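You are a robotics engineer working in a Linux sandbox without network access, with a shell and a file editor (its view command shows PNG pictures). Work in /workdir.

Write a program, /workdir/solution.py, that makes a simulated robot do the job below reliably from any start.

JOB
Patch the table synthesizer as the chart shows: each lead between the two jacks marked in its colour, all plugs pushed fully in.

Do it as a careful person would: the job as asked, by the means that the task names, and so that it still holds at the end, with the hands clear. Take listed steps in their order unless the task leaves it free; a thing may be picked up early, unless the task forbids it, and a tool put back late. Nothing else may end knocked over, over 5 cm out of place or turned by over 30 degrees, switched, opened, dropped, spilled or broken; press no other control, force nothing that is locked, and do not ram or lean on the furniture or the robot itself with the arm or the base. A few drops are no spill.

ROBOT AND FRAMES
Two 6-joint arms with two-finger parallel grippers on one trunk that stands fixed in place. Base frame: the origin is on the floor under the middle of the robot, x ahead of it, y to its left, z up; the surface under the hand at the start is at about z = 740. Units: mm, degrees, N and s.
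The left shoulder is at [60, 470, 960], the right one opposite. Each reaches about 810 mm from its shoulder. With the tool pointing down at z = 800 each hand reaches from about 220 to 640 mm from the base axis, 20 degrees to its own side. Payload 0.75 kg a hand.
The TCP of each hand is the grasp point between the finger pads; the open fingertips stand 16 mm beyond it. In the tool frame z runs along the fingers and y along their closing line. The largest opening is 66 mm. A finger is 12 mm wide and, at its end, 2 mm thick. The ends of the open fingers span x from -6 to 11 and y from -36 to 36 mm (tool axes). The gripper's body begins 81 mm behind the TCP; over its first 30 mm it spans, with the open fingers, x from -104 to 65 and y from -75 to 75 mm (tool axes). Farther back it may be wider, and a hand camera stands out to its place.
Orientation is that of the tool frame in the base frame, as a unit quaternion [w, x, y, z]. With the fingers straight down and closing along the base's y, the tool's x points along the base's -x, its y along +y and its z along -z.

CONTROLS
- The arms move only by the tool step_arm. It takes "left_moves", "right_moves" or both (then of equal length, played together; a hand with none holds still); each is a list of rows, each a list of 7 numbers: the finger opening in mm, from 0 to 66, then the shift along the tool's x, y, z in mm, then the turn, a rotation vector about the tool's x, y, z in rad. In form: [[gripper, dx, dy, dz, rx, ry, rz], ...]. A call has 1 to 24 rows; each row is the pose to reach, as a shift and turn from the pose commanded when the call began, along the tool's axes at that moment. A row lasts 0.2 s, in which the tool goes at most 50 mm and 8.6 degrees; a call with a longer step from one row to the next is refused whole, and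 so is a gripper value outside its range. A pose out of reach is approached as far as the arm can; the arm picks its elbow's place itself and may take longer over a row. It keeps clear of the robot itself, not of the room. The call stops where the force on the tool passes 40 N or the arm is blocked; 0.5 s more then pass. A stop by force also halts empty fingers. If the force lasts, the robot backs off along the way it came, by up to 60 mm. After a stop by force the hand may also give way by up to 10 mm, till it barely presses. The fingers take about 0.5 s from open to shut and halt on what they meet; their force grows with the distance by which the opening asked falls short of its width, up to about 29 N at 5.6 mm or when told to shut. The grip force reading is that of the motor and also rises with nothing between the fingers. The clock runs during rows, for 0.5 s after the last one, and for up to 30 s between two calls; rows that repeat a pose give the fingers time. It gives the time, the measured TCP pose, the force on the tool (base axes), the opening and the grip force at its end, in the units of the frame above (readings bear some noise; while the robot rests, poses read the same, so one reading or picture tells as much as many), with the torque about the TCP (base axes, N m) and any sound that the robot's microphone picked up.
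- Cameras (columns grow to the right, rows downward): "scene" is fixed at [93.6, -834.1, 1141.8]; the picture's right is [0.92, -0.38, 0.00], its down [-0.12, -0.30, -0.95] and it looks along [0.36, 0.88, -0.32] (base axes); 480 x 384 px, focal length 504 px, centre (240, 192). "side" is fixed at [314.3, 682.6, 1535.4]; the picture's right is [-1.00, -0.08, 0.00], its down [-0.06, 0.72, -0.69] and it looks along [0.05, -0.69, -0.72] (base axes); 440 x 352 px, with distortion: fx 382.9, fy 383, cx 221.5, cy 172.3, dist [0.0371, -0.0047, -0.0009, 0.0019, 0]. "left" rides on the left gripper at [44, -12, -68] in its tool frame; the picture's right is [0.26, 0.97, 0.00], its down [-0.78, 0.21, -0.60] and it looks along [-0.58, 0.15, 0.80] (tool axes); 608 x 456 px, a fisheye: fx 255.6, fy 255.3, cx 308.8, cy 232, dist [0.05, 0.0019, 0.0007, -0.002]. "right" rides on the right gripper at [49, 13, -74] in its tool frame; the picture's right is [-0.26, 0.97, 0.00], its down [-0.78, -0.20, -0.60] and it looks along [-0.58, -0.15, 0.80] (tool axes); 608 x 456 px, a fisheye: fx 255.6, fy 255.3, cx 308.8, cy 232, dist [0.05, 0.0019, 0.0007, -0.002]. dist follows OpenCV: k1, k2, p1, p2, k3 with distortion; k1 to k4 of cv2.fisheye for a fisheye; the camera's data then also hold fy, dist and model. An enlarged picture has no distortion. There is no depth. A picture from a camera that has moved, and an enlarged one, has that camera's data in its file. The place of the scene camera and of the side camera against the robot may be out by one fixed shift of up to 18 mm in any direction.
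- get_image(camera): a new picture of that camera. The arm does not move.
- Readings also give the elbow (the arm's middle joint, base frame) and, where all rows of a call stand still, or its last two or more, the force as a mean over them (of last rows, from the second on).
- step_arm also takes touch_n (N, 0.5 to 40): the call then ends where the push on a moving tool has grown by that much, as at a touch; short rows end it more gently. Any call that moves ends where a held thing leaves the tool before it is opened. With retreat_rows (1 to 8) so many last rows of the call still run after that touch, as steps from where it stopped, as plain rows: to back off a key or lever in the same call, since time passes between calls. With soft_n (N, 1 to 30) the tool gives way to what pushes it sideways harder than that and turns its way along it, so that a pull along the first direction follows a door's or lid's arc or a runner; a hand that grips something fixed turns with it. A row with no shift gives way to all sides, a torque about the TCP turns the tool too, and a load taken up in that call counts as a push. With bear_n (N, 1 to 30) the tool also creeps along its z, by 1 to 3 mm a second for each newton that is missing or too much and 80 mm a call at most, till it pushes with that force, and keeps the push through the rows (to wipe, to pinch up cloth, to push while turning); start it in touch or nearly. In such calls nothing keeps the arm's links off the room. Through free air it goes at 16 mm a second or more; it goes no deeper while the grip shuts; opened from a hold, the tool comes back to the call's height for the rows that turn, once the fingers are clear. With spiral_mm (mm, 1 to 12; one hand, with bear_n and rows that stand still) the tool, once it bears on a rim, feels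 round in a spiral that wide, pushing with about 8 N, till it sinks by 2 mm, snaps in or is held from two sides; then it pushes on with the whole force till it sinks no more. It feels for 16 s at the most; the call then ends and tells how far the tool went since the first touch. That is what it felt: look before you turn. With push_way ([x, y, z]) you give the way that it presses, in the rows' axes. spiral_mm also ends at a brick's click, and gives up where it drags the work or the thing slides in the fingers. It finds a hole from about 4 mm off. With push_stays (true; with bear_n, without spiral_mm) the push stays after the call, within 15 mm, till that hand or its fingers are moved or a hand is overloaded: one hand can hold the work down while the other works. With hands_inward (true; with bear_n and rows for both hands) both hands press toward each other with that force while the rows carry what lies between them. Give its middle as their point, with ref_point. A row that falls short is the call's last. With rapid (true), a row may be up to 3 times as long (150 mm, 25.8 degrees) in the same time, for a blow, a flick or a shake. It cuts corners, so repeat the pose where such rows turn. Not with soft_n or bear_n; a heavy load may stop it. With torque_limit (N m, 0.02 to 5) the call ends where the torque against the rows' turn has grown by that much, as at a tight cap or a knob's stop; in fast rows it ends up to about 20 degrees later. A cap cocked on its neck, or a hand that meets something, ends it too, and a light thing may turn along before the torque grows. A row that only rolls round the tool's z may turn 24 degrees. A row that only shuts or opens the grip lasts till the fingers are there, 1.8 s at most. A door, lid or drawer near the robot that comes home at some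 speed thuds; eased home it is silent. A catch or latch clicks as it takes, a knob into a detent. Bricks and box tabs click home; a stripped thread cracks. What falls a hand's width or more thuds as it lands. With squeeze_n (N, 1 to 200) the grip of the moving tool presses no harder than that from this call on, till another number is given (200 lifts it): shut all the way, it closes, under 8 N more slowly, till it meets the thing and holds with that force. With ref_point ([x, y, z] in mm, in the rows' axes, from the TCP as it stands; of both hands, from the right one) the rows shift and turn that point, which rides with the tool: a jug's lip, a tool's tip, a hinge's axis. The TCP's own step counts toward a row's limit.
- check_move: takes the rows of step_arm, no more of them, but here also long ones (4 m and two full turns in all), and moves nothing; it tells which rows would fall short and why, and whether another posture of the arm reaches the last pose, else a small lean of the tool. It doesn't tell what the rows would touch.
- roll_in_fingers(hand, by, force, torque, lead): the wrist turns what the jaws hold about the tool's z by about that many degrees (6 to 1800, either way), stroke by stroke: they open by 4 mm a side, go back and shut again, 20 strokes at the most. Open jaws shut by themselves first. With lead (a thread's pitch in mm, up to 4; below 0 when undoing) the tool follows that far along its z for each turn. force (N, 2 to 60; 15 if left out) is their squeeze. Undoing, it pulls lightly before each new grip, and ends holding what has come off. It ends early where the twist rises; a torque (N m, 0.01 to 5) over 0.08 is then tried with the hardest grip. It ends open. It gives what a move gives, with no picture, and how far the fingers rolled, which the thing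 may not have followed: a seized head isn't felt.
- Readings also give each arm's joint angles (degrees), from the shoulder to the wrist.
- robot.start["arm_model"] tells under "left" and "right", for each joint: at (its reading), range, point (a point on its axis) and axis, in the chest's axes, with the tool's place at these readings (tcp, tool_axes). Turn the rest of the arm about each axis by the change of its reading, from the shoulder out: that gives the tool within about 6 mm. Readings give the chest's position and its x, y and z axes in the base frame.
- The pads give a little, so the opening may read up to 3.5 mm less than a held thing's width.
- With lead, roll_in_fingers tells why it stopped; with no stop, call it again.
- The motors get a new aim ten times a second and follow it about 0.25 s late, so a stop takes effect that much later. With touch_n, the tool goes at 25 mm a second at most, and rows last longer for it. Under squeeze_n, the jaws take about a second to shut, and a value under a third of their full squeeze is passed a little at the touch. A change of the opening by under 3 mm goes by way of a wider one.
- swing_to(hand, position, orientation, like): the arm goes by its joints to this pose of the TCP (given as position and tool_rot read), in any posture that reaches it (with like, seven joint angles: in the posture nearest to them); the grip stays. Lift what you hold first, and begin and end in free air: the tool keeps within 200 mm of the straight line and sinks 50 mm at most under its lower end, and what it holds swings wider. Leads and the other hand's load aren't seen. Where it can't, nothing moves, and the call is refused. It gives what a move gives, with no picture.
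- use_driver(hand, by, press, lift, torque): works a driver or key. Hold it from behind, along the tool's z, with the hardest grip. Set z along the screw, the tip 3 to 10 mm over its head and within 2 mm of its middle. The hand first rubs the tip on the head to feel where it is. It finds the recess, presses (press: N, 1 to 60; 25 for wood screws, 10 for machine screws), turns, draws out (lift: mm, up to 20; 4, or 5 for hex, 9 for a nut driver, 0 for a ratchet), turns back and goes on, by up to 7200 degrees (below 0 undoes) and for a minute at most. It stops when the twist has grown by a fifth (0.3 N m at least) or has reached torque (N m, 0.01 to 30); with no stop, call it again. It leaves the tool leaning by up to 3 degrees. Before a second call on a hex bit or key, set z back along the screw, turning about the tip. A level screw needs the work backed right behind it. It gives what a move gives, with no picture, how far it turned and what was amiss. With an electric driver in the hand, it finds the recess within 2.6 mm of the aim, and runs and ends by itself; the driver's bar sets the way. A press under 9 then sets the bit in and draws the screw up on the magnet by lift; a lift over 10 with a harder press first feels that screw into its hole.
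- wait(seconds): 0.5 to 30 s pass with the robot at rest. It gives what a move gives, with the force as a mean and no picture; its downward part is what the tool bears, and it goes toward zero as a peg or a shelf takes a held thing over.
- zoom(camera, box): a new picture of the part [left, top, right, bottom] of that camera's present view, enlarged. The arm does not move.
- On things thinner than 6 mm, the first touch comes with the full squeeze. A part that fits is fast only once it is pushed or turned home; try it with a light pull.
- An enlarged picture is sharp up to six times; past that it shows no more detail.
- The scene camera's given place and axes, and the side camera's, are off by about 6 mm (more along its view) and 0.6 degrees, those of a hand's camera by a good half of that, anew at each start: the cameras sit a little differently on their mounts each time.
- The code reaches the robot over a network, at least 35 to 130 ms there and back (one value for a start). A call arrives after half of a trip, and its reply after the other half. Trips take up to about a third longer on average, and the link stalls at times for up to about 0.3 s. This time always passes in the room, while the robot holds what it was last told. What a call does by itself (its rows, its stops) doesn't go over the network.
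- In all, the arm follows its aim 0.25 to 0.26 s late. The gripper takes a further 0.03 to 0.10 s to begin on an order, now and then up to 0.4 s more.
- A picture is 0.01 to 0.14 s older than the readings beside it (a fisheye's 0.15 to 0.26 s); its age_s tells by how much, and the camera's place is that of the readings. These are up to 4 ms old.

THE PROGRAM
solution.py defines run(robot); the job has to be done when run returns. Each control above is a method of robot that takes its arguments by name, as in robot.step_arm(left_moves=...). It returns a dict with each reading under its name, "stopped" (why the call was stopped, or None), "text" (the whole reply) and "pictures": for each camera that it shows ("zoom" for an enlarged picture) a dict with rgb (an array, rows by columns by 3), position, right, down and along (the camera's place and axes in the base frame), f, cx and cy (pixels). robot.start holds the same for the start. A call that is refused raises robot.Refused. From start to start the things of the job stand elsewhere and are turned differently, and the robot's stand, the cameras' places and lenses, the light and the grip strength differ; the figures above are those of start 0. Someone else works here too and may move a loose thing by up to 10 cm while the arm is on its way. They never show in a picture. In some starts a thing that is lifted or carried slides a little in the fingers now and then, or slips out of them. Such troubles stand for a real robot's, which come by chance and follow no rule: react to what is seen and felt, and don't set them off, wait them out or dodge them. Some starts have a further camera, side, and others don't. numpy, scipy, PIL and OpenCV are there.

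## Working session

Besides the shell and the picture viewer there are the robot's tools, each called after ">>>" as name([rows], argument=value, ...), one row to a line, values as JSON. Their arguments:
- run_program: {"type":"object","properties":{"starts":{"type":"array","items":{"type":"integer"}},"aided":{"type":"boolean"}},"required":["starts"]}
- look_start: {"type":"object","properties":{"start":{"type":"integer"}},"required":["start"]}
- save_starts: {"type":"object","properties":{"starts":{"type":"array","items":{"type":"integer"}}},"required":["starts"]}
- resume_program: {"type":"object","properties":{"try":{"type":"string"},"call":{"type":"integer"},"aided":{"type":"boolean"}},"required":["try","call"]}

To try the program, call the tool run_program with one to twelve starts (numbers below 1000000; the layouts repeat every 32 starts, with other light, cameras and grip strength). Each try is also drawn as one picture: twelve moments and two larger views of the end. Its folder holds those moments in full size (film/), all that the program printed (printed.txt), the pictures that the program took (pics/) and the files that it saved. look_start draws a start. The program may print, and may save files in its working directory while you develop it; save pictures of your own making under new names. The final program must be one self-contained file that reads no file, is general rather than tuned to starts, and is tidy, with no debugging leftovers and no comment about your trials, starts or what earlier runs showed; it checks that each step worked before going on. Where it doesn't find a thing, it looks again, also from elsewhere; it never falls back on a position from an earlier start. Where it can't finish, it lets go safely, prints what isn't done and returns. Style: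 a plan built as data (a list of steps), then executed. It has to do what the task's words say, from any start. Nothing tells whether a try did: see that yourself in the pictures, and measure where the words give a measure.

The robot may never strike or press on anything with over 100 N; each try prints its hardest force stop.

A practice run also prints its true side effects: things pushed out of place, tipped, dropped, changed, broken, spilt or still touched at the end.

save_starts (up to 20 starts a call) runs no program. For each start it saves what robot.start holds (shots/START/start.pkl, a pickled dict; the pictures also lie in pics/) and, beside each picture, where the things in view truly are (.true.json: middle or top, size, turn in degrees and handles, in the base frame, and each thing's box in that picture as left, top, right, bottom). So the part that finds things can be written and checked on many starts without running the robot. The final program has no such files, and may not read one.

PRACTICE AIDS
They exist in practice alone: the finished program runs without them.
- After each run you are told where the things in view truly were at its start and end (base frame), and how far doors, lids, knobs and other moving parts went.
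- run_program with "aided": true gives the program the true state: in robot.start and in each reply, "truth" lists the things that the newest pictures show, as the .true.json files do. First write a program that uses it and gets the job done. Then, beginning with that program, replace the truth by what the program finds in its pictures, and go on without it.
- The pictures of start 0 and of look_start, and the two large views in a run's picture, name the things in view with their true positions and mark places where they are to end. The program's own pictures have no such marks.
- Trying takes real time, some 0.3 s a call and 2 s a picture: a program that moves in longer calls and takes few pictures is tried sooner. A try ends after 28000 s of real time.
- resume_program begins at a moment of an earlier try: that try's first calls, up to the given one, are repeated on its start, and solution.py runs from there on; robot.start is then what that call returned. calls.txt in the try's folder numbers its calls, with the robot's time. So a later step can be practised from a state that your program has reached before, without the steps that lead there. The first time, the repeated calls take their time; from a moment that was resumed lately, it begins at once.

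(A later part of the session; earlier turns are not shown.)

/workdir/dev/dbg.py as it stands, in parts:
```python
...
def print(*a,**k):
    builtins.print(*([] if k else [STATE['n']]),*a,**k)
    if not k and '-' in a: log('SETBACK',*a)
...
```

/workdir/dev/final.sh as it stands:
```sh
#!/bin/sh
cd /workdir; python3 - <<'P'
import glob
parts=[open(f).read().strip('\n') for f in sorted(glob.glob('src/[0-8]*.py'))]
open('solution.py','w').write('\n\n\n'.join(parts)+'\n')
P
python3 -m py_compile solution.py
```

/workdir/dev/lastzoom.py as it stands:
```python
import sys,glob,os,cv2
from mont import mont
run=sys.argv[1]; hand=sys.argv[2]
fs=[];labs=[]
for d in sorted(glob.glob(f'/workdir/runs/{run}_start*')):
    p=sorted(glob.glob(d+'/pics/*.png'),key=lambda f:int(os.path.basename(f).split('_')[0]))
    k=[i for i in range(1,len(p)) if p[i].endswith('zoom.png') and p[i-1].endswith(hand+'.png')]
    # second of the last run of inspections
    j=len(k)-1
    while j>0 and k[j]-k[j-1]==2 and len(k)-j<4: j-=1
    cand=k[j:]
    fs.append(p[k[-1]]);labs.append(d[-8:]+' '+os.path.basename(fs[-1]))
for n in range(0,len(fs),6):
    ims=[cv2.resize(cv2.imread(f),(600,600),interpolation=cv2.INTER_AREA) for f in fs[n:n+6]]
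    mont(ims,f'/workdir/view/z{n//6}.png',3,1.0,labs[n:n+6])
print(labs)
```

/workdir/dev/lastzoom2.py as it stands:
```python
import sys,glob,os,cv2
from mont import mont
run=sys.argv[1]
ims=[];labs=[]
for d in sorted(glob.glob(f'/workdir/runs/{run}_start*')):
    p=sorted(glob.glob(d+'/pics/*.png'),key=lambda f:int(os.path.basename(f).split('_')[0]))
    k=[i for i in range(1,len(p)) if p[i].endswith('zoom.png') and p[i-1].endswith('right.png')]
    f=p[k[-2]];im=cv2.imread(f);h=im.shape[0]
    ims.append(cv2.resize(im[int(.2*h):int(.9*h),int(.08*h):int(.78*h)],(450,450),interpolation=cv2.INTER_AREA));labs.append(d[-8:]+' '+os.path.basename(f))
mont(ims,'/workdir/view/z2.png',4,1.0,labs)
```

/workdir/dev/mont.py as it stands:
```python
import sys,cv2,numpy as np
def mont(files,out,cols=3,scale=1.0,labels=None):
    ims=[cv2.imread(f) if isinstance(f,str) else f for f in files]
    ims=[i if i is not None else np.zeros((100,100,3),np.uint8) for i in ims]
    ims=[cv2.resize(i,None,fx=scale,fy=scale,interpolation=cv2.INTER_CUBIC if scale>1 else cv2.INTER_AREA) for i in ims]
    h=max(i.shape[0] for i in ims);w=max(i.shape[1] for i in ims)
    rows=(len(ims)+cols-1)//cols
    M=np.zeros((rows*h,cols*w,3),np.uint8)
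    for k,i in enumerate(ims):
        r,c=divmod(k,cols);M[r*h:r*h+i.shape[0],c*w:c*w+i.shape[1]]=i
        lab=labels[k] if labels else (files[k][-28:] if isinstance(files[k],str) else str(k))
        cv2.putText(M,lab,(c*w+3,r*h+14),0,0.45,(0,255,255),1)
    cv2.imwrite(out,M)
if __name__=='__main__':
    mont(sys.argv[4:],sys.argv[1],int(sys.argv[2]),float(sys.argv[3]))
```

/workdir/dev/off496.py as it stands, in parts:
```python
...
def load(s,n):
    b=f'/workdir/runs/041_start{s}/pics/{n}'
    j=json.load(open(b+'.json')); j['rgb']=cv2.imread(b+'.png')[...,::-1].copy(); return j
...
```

View /workdir/view/a.png

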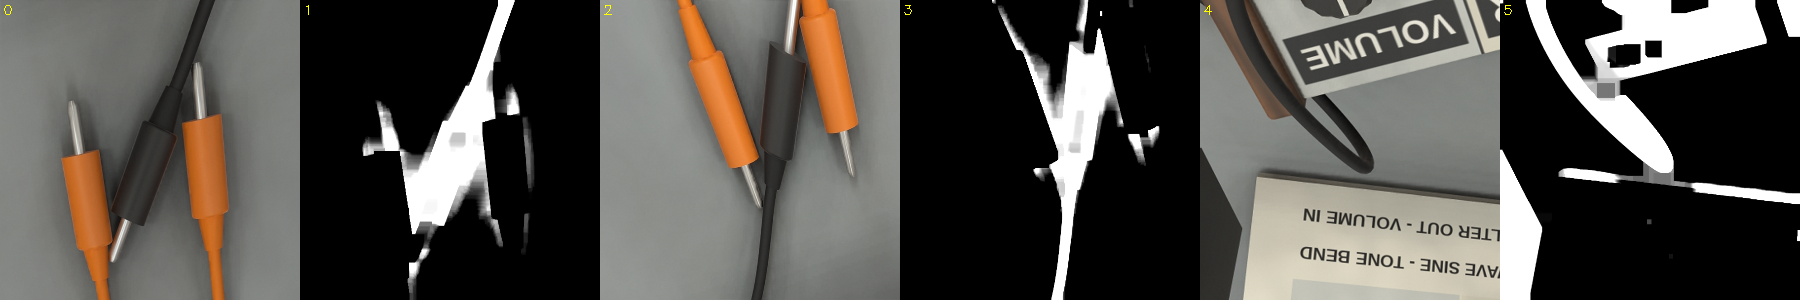

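```bash
cd /workdir; sh dev/final.sh && diff old/final_a.py solution.py; cp solution.py old/final_b.py; mkdir -p old/src15; cp src/*.py old/src15/
```

```text
1211c1211
<         self.misses = []  # where the hands have lately reached for a plug in vain
---
>         self.misses = []  # which hand has lately reached for a plug in vain, and where
1339c1339
<                 misses = sum(norm(plug.middle - spot) < 15 for spot in self.misses)
---
>                 missed = [by for by, spot in self.misses if norm(plug.middle - spot) < 15]
1341c1341
<                     cost = self.bench.grasp(taker, plug)[0] + 11 * misses ** 2
---
>                     cost = self.bench.grasp(taker, plug)[0] + (11 if taker in missed else 3) * len(missed) ** 2
1686c1686
<         self.misses.append(plug.middle)
---
>         self.misses.append((hand, plug.middle))
```

>>> run_program(starts=[502,503,504,505,507,508,509,511,522,528,529,531])

```text
start 502: the program ran to its end; ended at 987 s after 746 calls; force stops 0; side effects: none; picture: runs/042_start502/film.png
truly, at the start (base frame, mm): red patch lead middle [417.0, -324.0, 743.0]; red plug middle [399.0, -229.0, 746.0], turned 122.0 degrees; red plug middle [437.0, -229.0, 746.0], turned 22.0 degrees; yellow patch lead middle [467.0, 444.0, 746.0]; yellow plug middle [417.0, 367.0, 746.0], turned 42.0 degrees; yellow plug middle [454.0, 353.0, 746.0], turned -79.0 degrees; pink patch lead middle [631.0, 406.0, 743.0]; pink plug middle [590.0, 318.0, 746.0], turned 1.0 degrees; pink plug middle [627.0, 309.0, 746.0], turned 147.0 degrees; green patch lead middle [308.0, -300.0, 743.0]; green plug middle [310.0, -203.0, 746.0], turned 8.0 degrees; green plug middle [347.0, -211.0, 746.0], turned 156.0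 degrees; purple patch lead middle [605.0, -266.0, 743.0]; purple plug middle [584.0, -171.0, 746.0], turned 157.0 degrees; purple plug middle [622.0, -170.0, 746.0], turned 22.0 degrees; blue patch lead middle [352.0, 405.0, 743.0]
truly, at the end (base frame, mm): red patch lead middle [510.0, 156.0, 856.0]; red plug middle [469.0, 93.0, 807.0], turned 18.0 degrees; red plug middle [478.0, 204.0, 807.0], turned 82.0 degrees; yellow patch lead middle [475.0, 125.0, 860.0]; yellow plug middle [446.0, 207.0, 807.0], turned 8.0 degrees; yellow plug middle [464.0, 37.0, 807.0], turned -71.0 degrees; pink patch lead middle [454.0, 210.0, 848.0]; pink plug middle [441.0, 151.0, 807.0], turned -171.0 degrees; pink plug middle [382.0, 213.0, 807.0], turned -24.0 degrees; green patch lead middle [450.0, 134.0, 880.0]; green plug middle [437.0, 96.0, 807.0], turned 26.0 degrees; green plug middle [410.0, 154.0, 807.0], turned 94.0 degrees; purple patch lead middle [418.0, 78.0, 865.0]; purple plug middle [427.0, -16.0, 807.0], turned -1.0 degrees; purple plug middle [378.0, 157.0, 807.0], turned -159.0 degrees; blue patch lead middle [446.0, 63.0, 854.0]
All leads are patched.

start 503: the program ran to its end; ended at 1046 s after 811 calls; force stops 0; side effects: none; picture: runs/042_start503/film.png
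truly, at the start (base frame, mm): red patch lead middle [479.0, -324.0, 743.0]; red plug middle [449.0, -232.0, 746.0], turned 134.0 degrees; red plug middle [487.0, -228.0, 746.0], turned 26.0 degrees; yellow patch lead middle [449.0, 377.0, 743.0]; yellow plug middle [424.0, 284.0, 746.0], turned 46.0 degrees; yellow plug middle [462.0, 281.0, 746.0], turned 112.0 degrees; pink patch lead middle [698.0, 360.0, 743.0]; pink plug middle [641.0, 281.0, 746.0], turned -10.0 degrees; pink plug middle [675.0, 265.0, 746.0], turned 137.0 degrees; green patch lead middle [391.0, -332.0, 743.0]; green plug middle [368.0, -238.0, 746.0], turned 23.0 degrees; green plug middle [406.0, -237.0, 746.0], turned 171.0 degrees; purple patch lead middle [687.0, -299.0, 743.0]; purple plug middle [645.0, -212.0, 746.0], turned 170.0 degrees; purple plug middle [681.0, -203.0, 746.0], turned 35.0 degrees; blue patch lead middle [331.0, 239.0, 743.0]
truly, at the end (base frame, mm): red patch lead middle [568.0, 101.0, 847.0]; red plug middle [540.0, 47.0, 807.0], turned 33.0 degrees; red plug middle [532.0, 159.0, 807.0], turned 78.0 degrees; yellow patch lead middle [548.0, 76.0, 853.0]; yellow plug middle [500.0, 156.0, 807.0], turned 168.0 degrees; yellow plug middle [544.0, -9.0, 807.0], turned -84.0 degrees; pink patch lead middle [511.0, 151.0, 864.0]; pink plug middle [504.0, 101.0, 807.0], turned -180.0 degrees; pink plug middle [436.0, 152.0, 807.0], turned 7.0 degrees; green patch lead middle [497.0, 77.0, 837.0]; green plug middle [508.0, 45.0, 807.0], turned 22.0 degrees; green plug middle [472.0, 99.0, 807.0], turned 54.0 degrees; purple patch lead middle [499.0, 27.0, 861.0]; purple plug middle [515.0, -66.0, 807.0], turned 9.0 degrees; purple plug middle [440.0, 96.0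, 807.0], turned -132.0 degrees; blue patch lead middle [501.0, -43.0, 842.0]
patch black - the plug lies askew in the fingers
All leads are patched.

start 504: the program ran to its end; ended at 1686 s after 1171 calls; force stops 0; side effects: none; picture: runs/042_start504/film.png
truly, at the start (base frame, mm): red patch lead middle [372.0, -349.0, 743.0]; red plug middle [371.0, -252.0, 746.0], turned 72.0 degrees; red plug middle [409.0, -260.0, 746.0], turned 39.0 degrees; yellow patch lead middle [393.0, 327.0, 743.0]; yellow plug middle [361.0, 236.0, 746.0], turned 41.0 degrees; yellow plug middle [399.0, 231.0, 746.0], turned 108.0 degrees; pink patch lead middle [684.0, 249.0, 743.0]; pink plug middle [656.0, 156.0, 746.0], turned 9.0 degrees; pink plug middle [693.0, 152.0, 746.0], turned 156.0 degrees; green patch lead middle [267.0, -412.0, 743.0]; green plug middle [291.0, -318.0, 746.0], turned -24.0 degrees; green plug middle [325.0, -334.0, 746.0], turned -23.0 degrees; purple patch lead middle [584.0, -369.0, 743.0]; purple plug middle [544.0, -280.0, 746.0], turned 169.0 degrees; purple plug middle [581.0, -272.0, 746.0], turned 34.0 degrees; blue patch lead middle [309.0, 295.0, 743.0]
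truly, at the end (base frame, mm): red patch lead middle [476.0, 64.0, 854.0]; red plug middle [435.0, 116.0, 807.0], turned 8.0 degrees; red plug middle [436.0, 5.0, 807.0], turned 14.0 degrees; yellow patch lead middle [445.0, 35.0, 854.0]; yellow plug middle [403.0, 116.0, 807.0], turned 158.0 degrees; yellow plug middle [436.0, -51.0, 807.0], turned -78.0 degrees; pink patch lead middle [374.0, 51.0, 823.0]; pink plug middle [403.0, 60.0, 807.0], turned -168.0 degrees; pink plug middle [339.0, 116.0, 807.0], turned -153.0 degrees; green patch lead middle [388.0, 36.0, 841.0]; green plug middle [371.0, 60.0, 807.0], turned 20.0 degrees; green plug middle [404.0, 5.0, 807.0], turned 67.0 degrees; purple patch lead middle [406.0, -10.0, 845.0]; purple plug middle [340.0, 60.0, 807.0], turned -3.0 degrees; purple plug middle [405.0, -107.0, 807.0], turned 24.0 degrees; blue patch lead middle [413.0, -51.0, 834.0]
patch green - the plug would not snap home
patch green - the left hand was stopped on its way
patch green - the right hand was stopped on its way
patch green - the plug is out of reach
patch green - the plug is out of reach
patch green - the fingers stand 0.0 mm apart, which is not a plug
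patch green - the fingers stand 0.0 mm apart, which is not a plug
All leads are patched.

start 505: the program ran to its end; ended at 928 s after 683 calls; force stops 0; side effects: none; picture: runs/042_start505/film.png
truly, at the start (base frame, mm): red patch lead middle [425.0, -257.0, 743.0]; red plug middle [395.0, -165.0, 746.0], turned 135.0 degrees; red plug middle [433.0, -161.0, 746.0], turned 27.0 degrees; yellow patch lead middle [390.0, 408.0, 743.0]; yellow plug middle [396.0, 314.0, 746.0], turned 55.0 degrees; yellow plug middle [427.0, 318.0, 746.0], turned 128.0 degrees; pink patch lead middle [541.0, 445.0, 743.0]; pink plug middle [541.0, 347.0, 746.0], turned 30.0 degrees; pink plug middle [578.0, 355.0, 746.0], turned 167.0 degrees; green patch lead middle [343.0, -327.0, 743.0]; green plug middle [309.0, -236.0, 746.0], turned 31.0 degrees; green plug middle [346.0, -230.0, 746.0], turned 178.0 degrees; purple patch lead middle [614.0, -319.0, 744.0]; purple plug middle [608.0, -226.0, 746.0], turned -173.0 degrees; purple plug middle [630.0, -227.0, 748.0], turned -155.0 degrees; blue patch lead middle [282.0, 454.0, 744.0]
truly, at the end (base frame, mm): red patch lead middle [502.0, 160.0, 861.0]; red plug middle [459.0, 214.0, 807.0], turned 30.0 degrees; red plug middle [466.0, 102.0, 807.0], turned 41.0 degrees; yellow patch lead middle [472.0, 133.0, 857.0]; yellow plug middle [470.0, 46.0, 807.0], turned 118.0 degrees; yellow plug middle [427.0, 212.0, 807.0], turned -177.0 degrees; pink patch lead middle [439.0, 212.0, 853.0]; pink plug middle [364.0, 208.0, 807.0], turned 165.0 degrees; pink plug middle [431.0, 156.0, 807.0], turned 173.0 degrees; green patch lead middle [457.0, 146.0, 869.0]; green plug middle [399.0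, 154.0, 807.0], turned 17.0 degrees; green plug middle [434.0, 100.0, 807.0], turned 23.0 degrees; purple patch lead middle [411.0, 72.0, 877.0]; purple plug middle [441.0, -12.0, 807.0], turned -173.0 degrees; purple plug middle [367.0, 152.0, 807.0], turned -139.0 degrees; blue patch lead middle [434.0, 34.0, 838.0]
All leads are patched.

start 507: the program ran to its end; ended at 970 s after 718 calls; force stops 0; side effects: none; picture: runs/042_start507/film.png
truly, at the start (base frame, mm): red patch lead middle [462.0, -426.0, 743.0]; red plug middle [452.0, -330.0, 746.0], turned 123.0 degrees; red plug middle [490.0, -334.0, 746.0], turned 15.0 degrees; yellow patch lead middle [464.0, 293.0, 743.0]; yellow plug middle [444.0, 199.0, 746.0], turned 32.0 degrees; yellow plug middle [481.0, 198.0, 746.0], turned 132.0 degrees; pink patch lead middle [685.0, 238.0, 743.0]; pink plug middle [640.0, 152.0, 746.0], turned -1.0 degrees; pink plug middle [676.0, 142.0, 746.0], turned 145.0 degrees; green patch lead middle [347.0, -411.0, 743.0]; green plug middle [351.0, -313.0, 746.0], turned 7.0 degrees; green plug middle [388.0, -322.0, 746.0], turned 155.0 degrees; purple patch lead middle [671.0, -460.0, 743.0]; purple plug middle [639.0, -369.0, 746.0], turned 164.0 degrees; purple plug middle [677.0, -363.0, 746.0], turned 29.0 degrees; blue patch lead middle [390.0, 254.0, 743.0]
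truly, at the end (base frame, mm): red patch lead middle [575.0, 0.0, 848.0]; red plug middle [541.0, 55.0, 807.0], turned 6.0 degrees; red plug middle [527.0, -56.0, 807.0], turned 0.0 degrees; yellow patch lead middle [542.0, -28.0, 851.0]; yellow plug middle [509.0, 59.0, 807.0], turned 151.0 degrees; yellow plug middle [519.0, -112.0, 807.0], turned -73.0 degrees; pink patch lead middle [522.0, 44.0, 853.0]; pink plug middle [502.0, 3.0, 807.0], turned -176.0 degrees; pink plug middle [446.0, 67.0, 807.0], turned -29.0 degrees; green patch lead middle [523.0, -11.0, 874.0]; green plug middle [470.0, 7.0, 807.0], turned -23.0 degrees; green plug middle [495.0, -52.0, 807.0], turned -2.0 degrees; purple patch lead middle [443.0, -56.0, 832.0]; purple plug middle [480.0, -163.0, 807.0], turned -5.0 degrees; purple plug middle [439.0, 12.0, 807.0], turned -165.0 degrees; blue patch lead middle [509.0, -88.0, 841.0]
patch blue - the fingers stand 0.9 mm apart, which is not a plug
All leads are patched.

start 508: the program ran to its end; ended at 922 s after 696 calls; force stops 0; side effects: none; picture: runs/042_start508/film.png
truly, at the start (base frame, mm): red patch lead middle [391.0, -408.0, 743.0]; red plug middle [383.0, -311.0, 746.0], turned 122.0 degrees; red plug middle [420.0, -315.0, 746.0], turned 14.0 degrees; yellow patch lead middle [433.0, 345.0, 743.0]; yellow plug middle [399.0, 254.0, 746.0], turned 24.0 degrees; yellow plug middle [437.0, 248.0, 746.0], turned 124.0 degrees; pink patch lead middle [564.0, 280.0, 743.0]; pink plug middle [559.0, 182.0, 746.0], turned 23.0 degrees; pink plug middle [597.0, 188.0, 746.0], turned 170.0 degrees; green patch lead middle [321.0, -381.0, 743.0]; green plug middle [311.0, -284.0, 746.0],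 turned 16.0 degrees; green plug middle [348.0, -288.0, 746.0], turned 164.0 degrees; purple patch lead middle [609.0, -351.0, 743.0]; purple plug middle [604.0, -254.0, 746.0], turned 147.0 degrees; purple plug middle [642.0, -260.0, 746.0], turned 12.0 degrees; blue patch lead middle [300.0, 347.0, 743.0]
truly, at the end (base frame, mm): red patch lead middle [499.0, 31.0, 858.0]; red plug middle [462.0, 90.0, 807.0], turned -12.0 degrees; red plug middle [454.0, -21.0, 807.0], turned 5.0 degrees; yellow patch lead middle [465.0, 8.0, 855.0]; yellow plug middle [450.0, -77.0, 807.0], turned 112.0 degrees; yellow plug middle [430.0, 93.0, 807.0], turned 175.0 degrees; pink patch lead middle [432.0, 89.0, 876.0]; pink plug middle [426.0, 37.0, 807.0], turned 159.0 degrees; pink plug middle [367.0, 97.0, 807.0], turned -43.0 degrees; green patch lead middle [434.0, 10.0, 879.0]; green plug middle [423.0, -19.0, 807.0], turned 15.0 degrees; green plug middle [395.0, 39.0, 807.0], turned 54.0 degrees; purple patch lead middle [397.0, -41.0, 870.0]; purple plug middle [414.0, -130.0, 807.0], turned 17.0 degrees; purple plug middle [363.0, 41.0, 807.0], turned 178.0 degrees; blue patch lead middle [419.0, -62.0, 890.0]
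All leads are patched.

start 509: the program ran to its end; ended at 966 s after 731 calls; force stops 0; side effects: none; picture: runs/042_start509/film.png
truly, at the start (base frame, mm): red patch lead middle [427.0, -453.0, 743.0]; red plug middle [422.0, -357.0, 746.0], turned 33.0 degrees; red plug middle [459.0, -362.0, 746.0], turned 12.0 degrees; yellow patch lead middle [457.0, 298.0, 743.0]; yellow plug middle [440.0, 202.0, 746.0], turned 34.0 degrees; yellow plug middle [478.0, 203.0, 746.0], turned 134.0 degrees; pink patch lead middle [691.0, 259.0, 743.0]; pink plug middle [657.0, 168.0, 746.0], turned 6.0 degrees; pink plug middle [695.0, 162.0, 746.0], turned 152.0 degrees; green patch lead middle [306.0, -395.0, 742.0]; green plug middle [336.0, -303.0, 746.0], turned -29.0 degrees; green plug middle [369.0, -322.0, 746.0], turned -29.0 degrees; purple patch lead middle [658.0, -430.0, 743.0]; purple plug middle [610.0, -346.0, 746.0], turned 174.0 degrees; purple plug middle [647.0, -334.0, 746.0], turned 39.0 degrees; blue patch lead middle [352.0, 298.0, 743.0]
truly, at the end (base frame, mm): red patch lead middle [542.0, 18.0, 838.0]; red plug middle [514.0, -50.0, 807.0], turned 11.0 degrees; red plug middle [504.0, 61.0, 807.0], turned 75.0 degrees; yellow patch lead middle [522.0, -22.0, 851.0]; yellow plug middle [472.0, 58.0, 807.0], turned 157.0 degrees; yellow plug middle [519.0, -106.0, 807.0], turned -68.0 degrees; pink patch lead middle [490.0, 37.0, 853.0]; pink plug middle [477.0, 2.0, 807.0], turned -163.0 degrees; pink plug middle [408.0, 53.0, 807.0], turned -61.0 degrees; green patch lead middle [465.0, -24.0, 834.0]; green plug middle [482.0, -53.0, 807.0], turned 25.0 degrees; green plug middle [445.0, 0.0, 807.0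], turned 44.0 degrees; purple patch lead middle [466.0, -80.0, 877.0]; purple plug middle [413.0, -3.0, 807.0], turned 25.0 degrees; purple plug middle [492.0, -165.0, 807.0], turned -3.0 degrees; blue patch lead middle [476.0, -112.0, 838.0]
All leads are patched.

start 511: the program ran to its end; ended at 910 s after 671 calls; force stops 0; side effects: none; picture: runs/042_start511/film.png
truly, at the start (base frame, mm): red patch lead middle [398.0, -349.0, 743.0]; red plug middle [397.0, -252.0, 746.0], turned 118.0 degrees; red plug middle [434.0, -259.0, 746.0], turned 9.0 degrees; yellow patch lead middle [316.0, 234.0, 743.0]; yellow plug middle [305.0, 137.0, 746.0], turned 156.0 degrees; yellow plug middle [342.0, 141.0, 746.0], turned 114.0 degrees; pink patch lead middle [615.0, 359.0, 743.0]; pink plug middle [600.0, 263.0, 746.0], turned 18.0 degrees; pink plug middle [638.0, 265.0, 746.0], turned 164.0 degrees; green patch lead middle [299.0, -325.0, 743.0]; green plug middle [311.0, -229.0, 746.0], turned 2.0 degrees; green plug middle [347.0, -241.0, 746.0], turned 150.0 degrees; purple patch lead middle [619.0, -324.0, 743.0]; purple plug middle [561.0, -246.0, 746.0], turned -179.0 degrees; purple plug middle [595.0, -230.0, 746.0], turned 46.0 degrees; blue patch lead middle [286.0, 306.0, 745.0]
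truly, at the end (base frame, mm): red patch lead middle [535.0, 78.0, 856.0]; red plug middle [500.0, 21.0, 807.0], turned 1.0 degrees; red plug middle [500.0, 133.0, 807.0], turned 74.0 degrees; yellow patch lead middle [510.0, 53.0, 855.0]; yellow plug middle [468.0, 133.0, 807.0], turned 165.0 degrees; yellow plug middle [501.0, -35.0, 807.0], turned -65.0 degrees; pink patch lead middle [468.0, 124.0, 883.0]; pink plug middle [468.0, 77.0, 807.0], turned -179.0 degrees; pink plug middle [404.0, 133.0, 807.0], turned 6.0 degrees; green patch lead middle [474.0, 31.0, 856.0]; green plug middle [468.0, 21.0, 807.0], turned 23.0 degrees; green plug middle [436.0, 77.0, 807.0], turned 23.0 degrees; purple patch lead middle [456.0, 6.0, 859.0]; purple plug middle [469.0, -91.0, 807.0], turned 4.0 degrees; purple plug middle [404.0, 77.0, 807.0], turned -154.0 degrees; blue patch lead middle [444.0, -46.0, 844.0]
All leads are patched.

start 522: the program ran to its end; ended at 1033 s after 735 calls; force stops 0; side effects: none; picture: runs/042_start522/film.png
truly, at the start (base frame, mm): red patch lead middle [298.0, -212.0, 743.0]; red plug middle [296.0, -115.0, 746.0], turned 8.0 degrees; red plug middle [334.0, -122.0, 746.0], turned 46.0 degrees; yellow patch lead middle [420.0, 493.0, 743.0]; yellow plug middle [393.0, 400.0, 746.0], turned 28.0 degrees; yellow plug middle [431.0, 396.0, 746.0], turned 127.0 degrees; pink patch lead middle [662.0, 445.0, 743.0]; pink plug middle [606.0, 366.0, 746.0], turned -9.0 degrees; pink plug middle [640.0, 350.0, 746.0], turned 137.0 degrees; green patch lead middle [322.0, -120.0, 744.0]; green plug middle [319.0, -23.0, 746.0], turned -9.0 degrees; green plug middle [356.0, -30.0, 746.0], turned -7.0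 degrees; purple patch lead middle [554.0, -207.0, 743.0]; purple plug middle [543.0, -111.0, 746.0], turned 151.0 degrees; purple plug middle [581.0, -114.0, 746.0], turned 16.0 degrees; blue patch lead middle [349.0, 445.0, 743.0]
truly, at the end (base frame, mm): red patch lead middle [555.0, 182.0, 851.0]; red plug middle [508.0, 140.0, 807.0], turned 28.0 degrees; red plug middle [510.0, 252.0, 807.0], turned -64.0 degrees; yellow patch lead middle [476.0, 139.0, 841.0]; yellow plug middle [478.0, 252.0, 807.0], turned 176.0 degrees; yellow plug middle [508.0, 84.0, 807.0], turned -93.0 degrees; pink patch lead middle [434.0, 195.0, 827.0]; pink plug middle [477.0, 196.0, 807.0], turned -172.0 degrees; pink plug middle [414.0, 253.0, 807.0], turned 2.0 degrees; green patch lead middle [468.0, 129.0, 826.0]; green plug middle [476.0, 140.0, 807.0], turned 171.0 degrees; green plug middle [445.0, 197.0, 807.0], turned -33.0 degrees; purple patch lead middle [465.0, 123.0, 858.0]; purple plug middle [475.0, 28.0, 807.0], turned 4.0 degrees; purple plug middle [413.0, 197.0, 807.0], turned -140.0 degrees; blue patch lead middle [489.0, 92.0, 851.0]
All leads are patched.

start 528: the program ran to its end; ended at 1018 s after 761 calls; force stops 0; side effects: none; picture: runs/042_start528/film.png
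truly, at the start (base frame, mm): red patch lead middle [533.0, -195.0, 748.0]; red plug middle [462.0, -131.0, 746.0], turned -127.0 degrees; red plug middle [482.0, -121.0, 747.0], turned -142.0 degrees; yellow patch lead middle [476.0, 478.0, 743.0]; yellow plug middle [441.0, 388.0, 746.0], turned 23.0 degrees; yellow plug middle [479.0, 381.0, 746.0], turned 123.0 degrees; pink patch lead middle [700.0, 338.0, 743.0]; pink plug middle [652.0, 253.0, 746.0], turned -3.0 degrees; pink plug middle [688.0, 241.0, 746.0], turned 143.0 degrees; green patch lead middle [389.0, -224.0, 743.0]; green plug middle [352.0, -135.0, 746.0], turned 32.0 degrees; green plug middle [389.0, -127.0, 746.0], turned -180.0 degrees; purple patch lead middle [616.0, -219.0, 743.0]; purple plug middle [601.0, -123.0, 746.0], turned 128.0 degrees; purple plug middle [639.0, -124.0, 746.0], turned 43.0 degrees; blue patch lead middle [346.0, 462.0, 743.0]
truly, at the end (base frame, mm): red patch lead middle [554.0, 186.0, 848.0]; red plug middle [521.0, 247.0, 807.0], turned -146.0 degrees; red plug middle [507.0, 136.0, 807.0], turned -66.0 degrees; yellow patch lead middle [499.0, 170.0, 855.0]; yellow plug middle [489.0, 251.0, 807.0], turned -165.0 degrees; yellow plug middle [500.0, 80.0, 807.0], turned -91.0 degrees; pink patch lead middle [497.0, 257.0, 847.0]; pink plug middle [425.0, 259.0, 807.0], turned 156.0 degrees; pink plug middle [482.0, 195.0, 807.0], turned -155.0 degrees; green patch lead middle [507.0, 181.0, 863.0]; green plug middle [450.0, 199.0, 807.0], turned 27.0 degrees; green plug middle [475.0, 140.0, 807.0], turned 25.0 degrees; purple patch lead middle [442.0, 97.0, 846.0]; purple plug middle [462.0, 29.0, 807.0], turned -23.0 degrees; purple plug middle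 [418.0, 203.0, 807.0], turned -97.0 degrees; blue patch lead middle [482.0, 103.0, 857.0]
All leads are patched.

start 529: the program ran to its end; ended at 1044 s after 732 calls; force stops 0; side effects: none; picture: runs/042_start529/film.png
truly, at the start (base frame, mm): red patch lead middle [392.0, -240.0, 743.0]; red plug middle [377.0, -145.0, 746.0], turned 126.0 degrees; red plug middle [415.0, -146.0, 746.0], turned 18.0 degrees; yellow patch lead middle [418.0, 447.0, 743.0]; yellow plug middle [394.0, 353.0, 746.0], turned 30.0 degrees; yellow plug middle [432.0, 351.0, 746.0], turned 130.0 degrees; pink patch lead middle [570.0, 473.0, 743.0]; pink plug middle [548.0, 378.0, 746.0], turned 16.0 degrees; pink plug middle [586.0, 377.0, 746.0], turned 156.0 degrees; green patch lead middle [293.0, -265.0, 743.0]; green plug middle [289.0, -168.0, 746.0], turned 12.0 degrees; green plug middle [327.0, -174.0, 746.0], turned 160.0 degrees; purple patch lead middle [555.0, -241.0, 744.0]; purple plug middle [571.0, -145.0, 746.0], turned -22.0 degrees; purple plug middle [606.0, -158.0, 746.0], turned -21.0 degrees; blue patch lead middle [316.0, 471.0, 743.0]
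truly, at the end (base frame, mm): red patch lead middle [511.0, 209.0, 845.0]; red plug middle [477.0, 146.0, 807.0], turned 133.0 degrees; red plug middle [464.0, 257.0, 807.0], turned 37.0 degrees; yellow patch lead middle [482.0, 177.0, 854.0]; yellow plug middle [432.0, 254.0, 807.0], turned -172.0 degrees; yellow plug middle [483.0, 91.0, 807.0], turned -58.0 degrees; pink patch lead middle [451.0, 232.0, 846.0]; pink plug middle [439.0, 198.0, 807.0], turned -174.0 degrees; pink plug middle [369.0, 247.0, 807.0], turned -30.0 degrees; green patch lead middle [469.0, 178.0, 858.0]; green plug middle [445.0, 143.0, 807.0], turned -167.0 degrees; green plug middle [407.0, 195.0, 807.0], turned 40.0 degrees; purple patch lead middle [400.0, 112.0, 838.0]; purple plug middle [457.0, 31.0, 807.0], turned 26.0 degrees; purple plug middle [375.0, 191.0, 807.0], turned -136.0 degrees; blue patch lead middle [458.0, 108.0, 858.0]
All leads are patched.

start 531: the program ran to its end; ended at 1136 s after 910 calls; force stops 0; side effects: none; picture: runs/042_start531/film.png
truly, at the start (base frame, mm): red patch lead middle [401.0, -326.0, 743.0]; red plug middle [399.0, -229.0, 746.0], turned 118.0 degrees; red plug middle [436.0, -236.0, 746.0], turned 10.0 degrees; yellow patch lead middle [408.0, 357.0, 743.0]; yellow plug middle [386.0, 263.0, 746.0], turned 31.0 degrees; yellow plug middle [424.0, 261.0, 746.0], turned 131.0 degrees; pink patch lead middle [569.0, 362.0, 743.0]; pink plug middle [551.0, 266.0, 746.0], turned 16.0 degrees; pink plug middle [589.0, 267.0, 746.0], turned 163.0 degrees; green patch lead middle [302.0, -360.0, 743.0]; green plug middle [312.0, -263.0, 746.0], turned 4.0 degrees; green plug middle [348.0, -274.0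, 746.0], turned 151.0 degrees; purple patch lead middle [559.0, -370.0, 743.0]; purple plug middle [549.0, -273.0, 746.0], turned 164.0 degrees; purple plug middle [587.0, -277.0, 746.0], turned 155.0 degrees; blue patch lead middle [301.0, 360.0, 743.0]
truly, at the end (base frame, mm): red patch lead middle [468.0, 97.0, 847.0]; red plug middle [445.0, 37.0, 807.0], turned 9.0 degrees; red plug middle [430.0, 148.0, 807.0], turned 77.0 degrees; yellow patch lead middle [449.0, 68.0, 851.0]; yellow plug middle [399.0, 143.0, 807.0], turned 177.0 degrees; yellow plug middle [453.0, -19.0, 807.0], turned -60.0 degrees; pink patch lead middle [397.0, 130.0, 887.0]; pink plug middle [406.0, 88.0, 807.0], turned -175.0 degrees; pink plug middle [335.0, 135.0, 807.0], turned 7.0 degrees; green patch lead middle [431.0, 78.0, 875.0]; green plug middle [374.0, 84.0, 807.0], turned -15.0 degrees; green plug middle [413.0, 33.0, 807.0], turned 15.0 degrees; purple patch lead middle [404.0, 12.0, 861.0]; purple plug middle [428.0, -78.0, 807.0], turned 6.0 degrees; purple plug middle [343.0, 80.0, 807.0], turned -151.0 degrees; blue patch lead middle [434.0, -5.0, 858.0]
patch purple - the fingers stand 0.0 mm apart, which is not a plug
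patch black - the plug is not where it was seen
patch black - the plug is not where it was seen
All leads are patched.
```

```bash
cd /workdir/dev; python3 lastzoom.py 042 right; python3 lastzoom2.py 042; python3 - <<'E'
import cv2,numpy as np
a=cv2.imread('/workdir/view/z0.png');b=cv2.imread('/workdir/view/z1.png')
t=[m[r*600+180:r*600+560,c*600:c*600+600] for m in (a,b) for r in range(2) for c in range(3)]
cv2.imwrite('/workdir/view/z0.png',np.vstack([np.hstack(t[i:i+3]) for i in range(0,12,3)]))
import glob,json,os
for s in (504,):
    p=sorted(glob.glob(f'/workdir/runs/042_start{s}/pics/*.json'),key=lambda f:int(os.path.basename(f).split('_')[0]))
    out=[]
    for f in p:
        j=json.load(open(f))
        n=os.path.basename(f)[:-5].split('_')
        if 'position' not in j or not 280<int(n[0]): continue
        out.append(f"{int(n[0])}{n[1][0]}"+ (str([int(round(v,-1)//10) for v in j['position']]).replace(' ','') if n[1]!='zoom' else ''))
    print(s,' '.join(out))
E
```

```text
['start502 788_zoom.png', 'start503 860_zoom.png', 'start504 1236_zoom.png', 'start505 731_zoom.png', 'start507 766_zoom.png', 'start508 743_zoom.png', 'start509 778_zoom.png', 'start511 714_zoom.png', 'start522 783_zoom.png', 'start528 811_zoom.png', 'start529 781_zoom.png', 'start531 960_zoom.png']
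504 284l[24,14,89] 286l[25,13,86] 287z 299r[25,-26,102] 300z 303z 311r[33,-29,96] 317z 325z 327r[29,0,89] 329r[31,0,87] 330z 340r[41,-32,100] 341z 342z 345z 347z 350z 354r[41,-29,96] 360z 364r[26,5,89] 366r[28,5,87] 367z 388z 390r[26,5,88] 398r[28,6,86] 399z 417z 419r[26,5,89] 428r[28,5,86] 429z 450z 452r[26,5,88] 461r[28,5,86] 462z 479z 482r[26,5,89] 490r[28,5,87] 491z 513z 539r[19,-12,100] 540z 541z 550r[19,-12,100] 551z 559r[19,-12,99] 560z 563l[20,6,100] 564z 565z 568r[34,-9,105] 569z 571r[25,-26,101] 572z 573z 576l[35,5,105] 580r[41,-32,100] 581z 584l[25,21,102] 585z 586z 587z 588z 590l[41,28,100] 591z 592z 593z 596r[49,-24,106] 599l[48,19,106] 601l[43,23,103] 603l[32,-6,86] 612z 620z 622l[29,0,89] 631l[30,1,86] 632z 642l[24,5,109] 643z 645l[13,14,97] 646z 649r[23,-10,109] 650z 652r[12,-19,97] 653z 656l[41,27,100] 657z 658z 662l[43,22,103] 663z 669z 677l[25,21,103] 678z 679z 681l[41,27,101] 682z 683z 685l[20,7,100] 686z 687z 689l[43,23,103] 690z 696z 702l[25,21,103] 703z 704z 706l[41,28,101] 707z 708z 709z 710z 711z 713l[19,7,100] 714z 716l[43,23,103] 717z 719l[35,5,105] 721l[49,19,107] 724r[19,-12,100] 725z 726z 727z 728z 729z 730z 732r[34,-9,105] 733z 734z 735z 736z 737z 740l[26,7,87] 751z 759z 761l[27,6,88] 763l[28,6,86] 764z 775l[40,27,100] 776z 777z 778z 782l[43,23,103] 783z 785l[25,20,102] 786z 787z 788z 789z 794z 796z 809l[25,21,102] 810z 811z 815z 822l[34,24,96] 828z 835z 837l[24,3,89] 839l[25,2,86] 840z 850l[40,27,100] 851z 852z 854z 858z 862l[40,24,96] 864l[24,2,105] 871z 874l[34,-8,89] 876l[35,-8,86] 877z 887r[49,-24,106] 888z 889z 892z 900r[49,-29,96] 906z 913z 915r[30,-12,89] 917r[31,-11,86] 918z 928r[41,-32,100] 929z 930z 932z 936z 939z 942r[23,5,88] 944r[25,5,86] 945z 958l[43,23,102] 959z 961z 968l[48,24,96] 974z 983l[24,-3,89] 985l[25,-4,87] 986z 998r[23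,-6,88] 1006z 1014z 1016r[33,-16,89] 1018r[35,-16,87] 1019z 1029r[41,-32,100] 1030z 1032z 1034z 1042r[41,-29,96] 1048z 1051r[23,-12,89] 1053r[25,-11,87] 1054z 1064r[43,-27,102] 1065z 1067z 1074r[44,-29,96] 1080z 1087z 1089r[29,-16,89] 1092r[31,-16,86] 1093z 1104r[41,-32,100] 1105z 1107z 1111z 1113z 1117z 1120r[23,-5,87] 1122r[24,-5,85] 1123z 1134r[23,-10,109] 1135z 1137r[12,-19,97] 1138z 1141l[24,4,109] 1142z 1144l[12,14,98] 1145z 1147l[25,21,102] 1148z 1149z 1151l[41,28,100] 1152z 1153z 1154z 1156l[20,7,100] 1162z 1175l[25,21,102] 1176z 1177z 1178z 1180l[41,27,100] 1181z 1182z 1184l[20,7,100] 1186l[43,22,103] 1187z 1193z 1204l[34,24,96] 1210z 1213l[30,-1,90] 1215l[32,-1,88] 1216z 1225l[24,5,109] 1226z 1228l[13,14,98] 1229z 1232r[23,-10,109] 1233z 1235r[12,-19,97] 1236z
```

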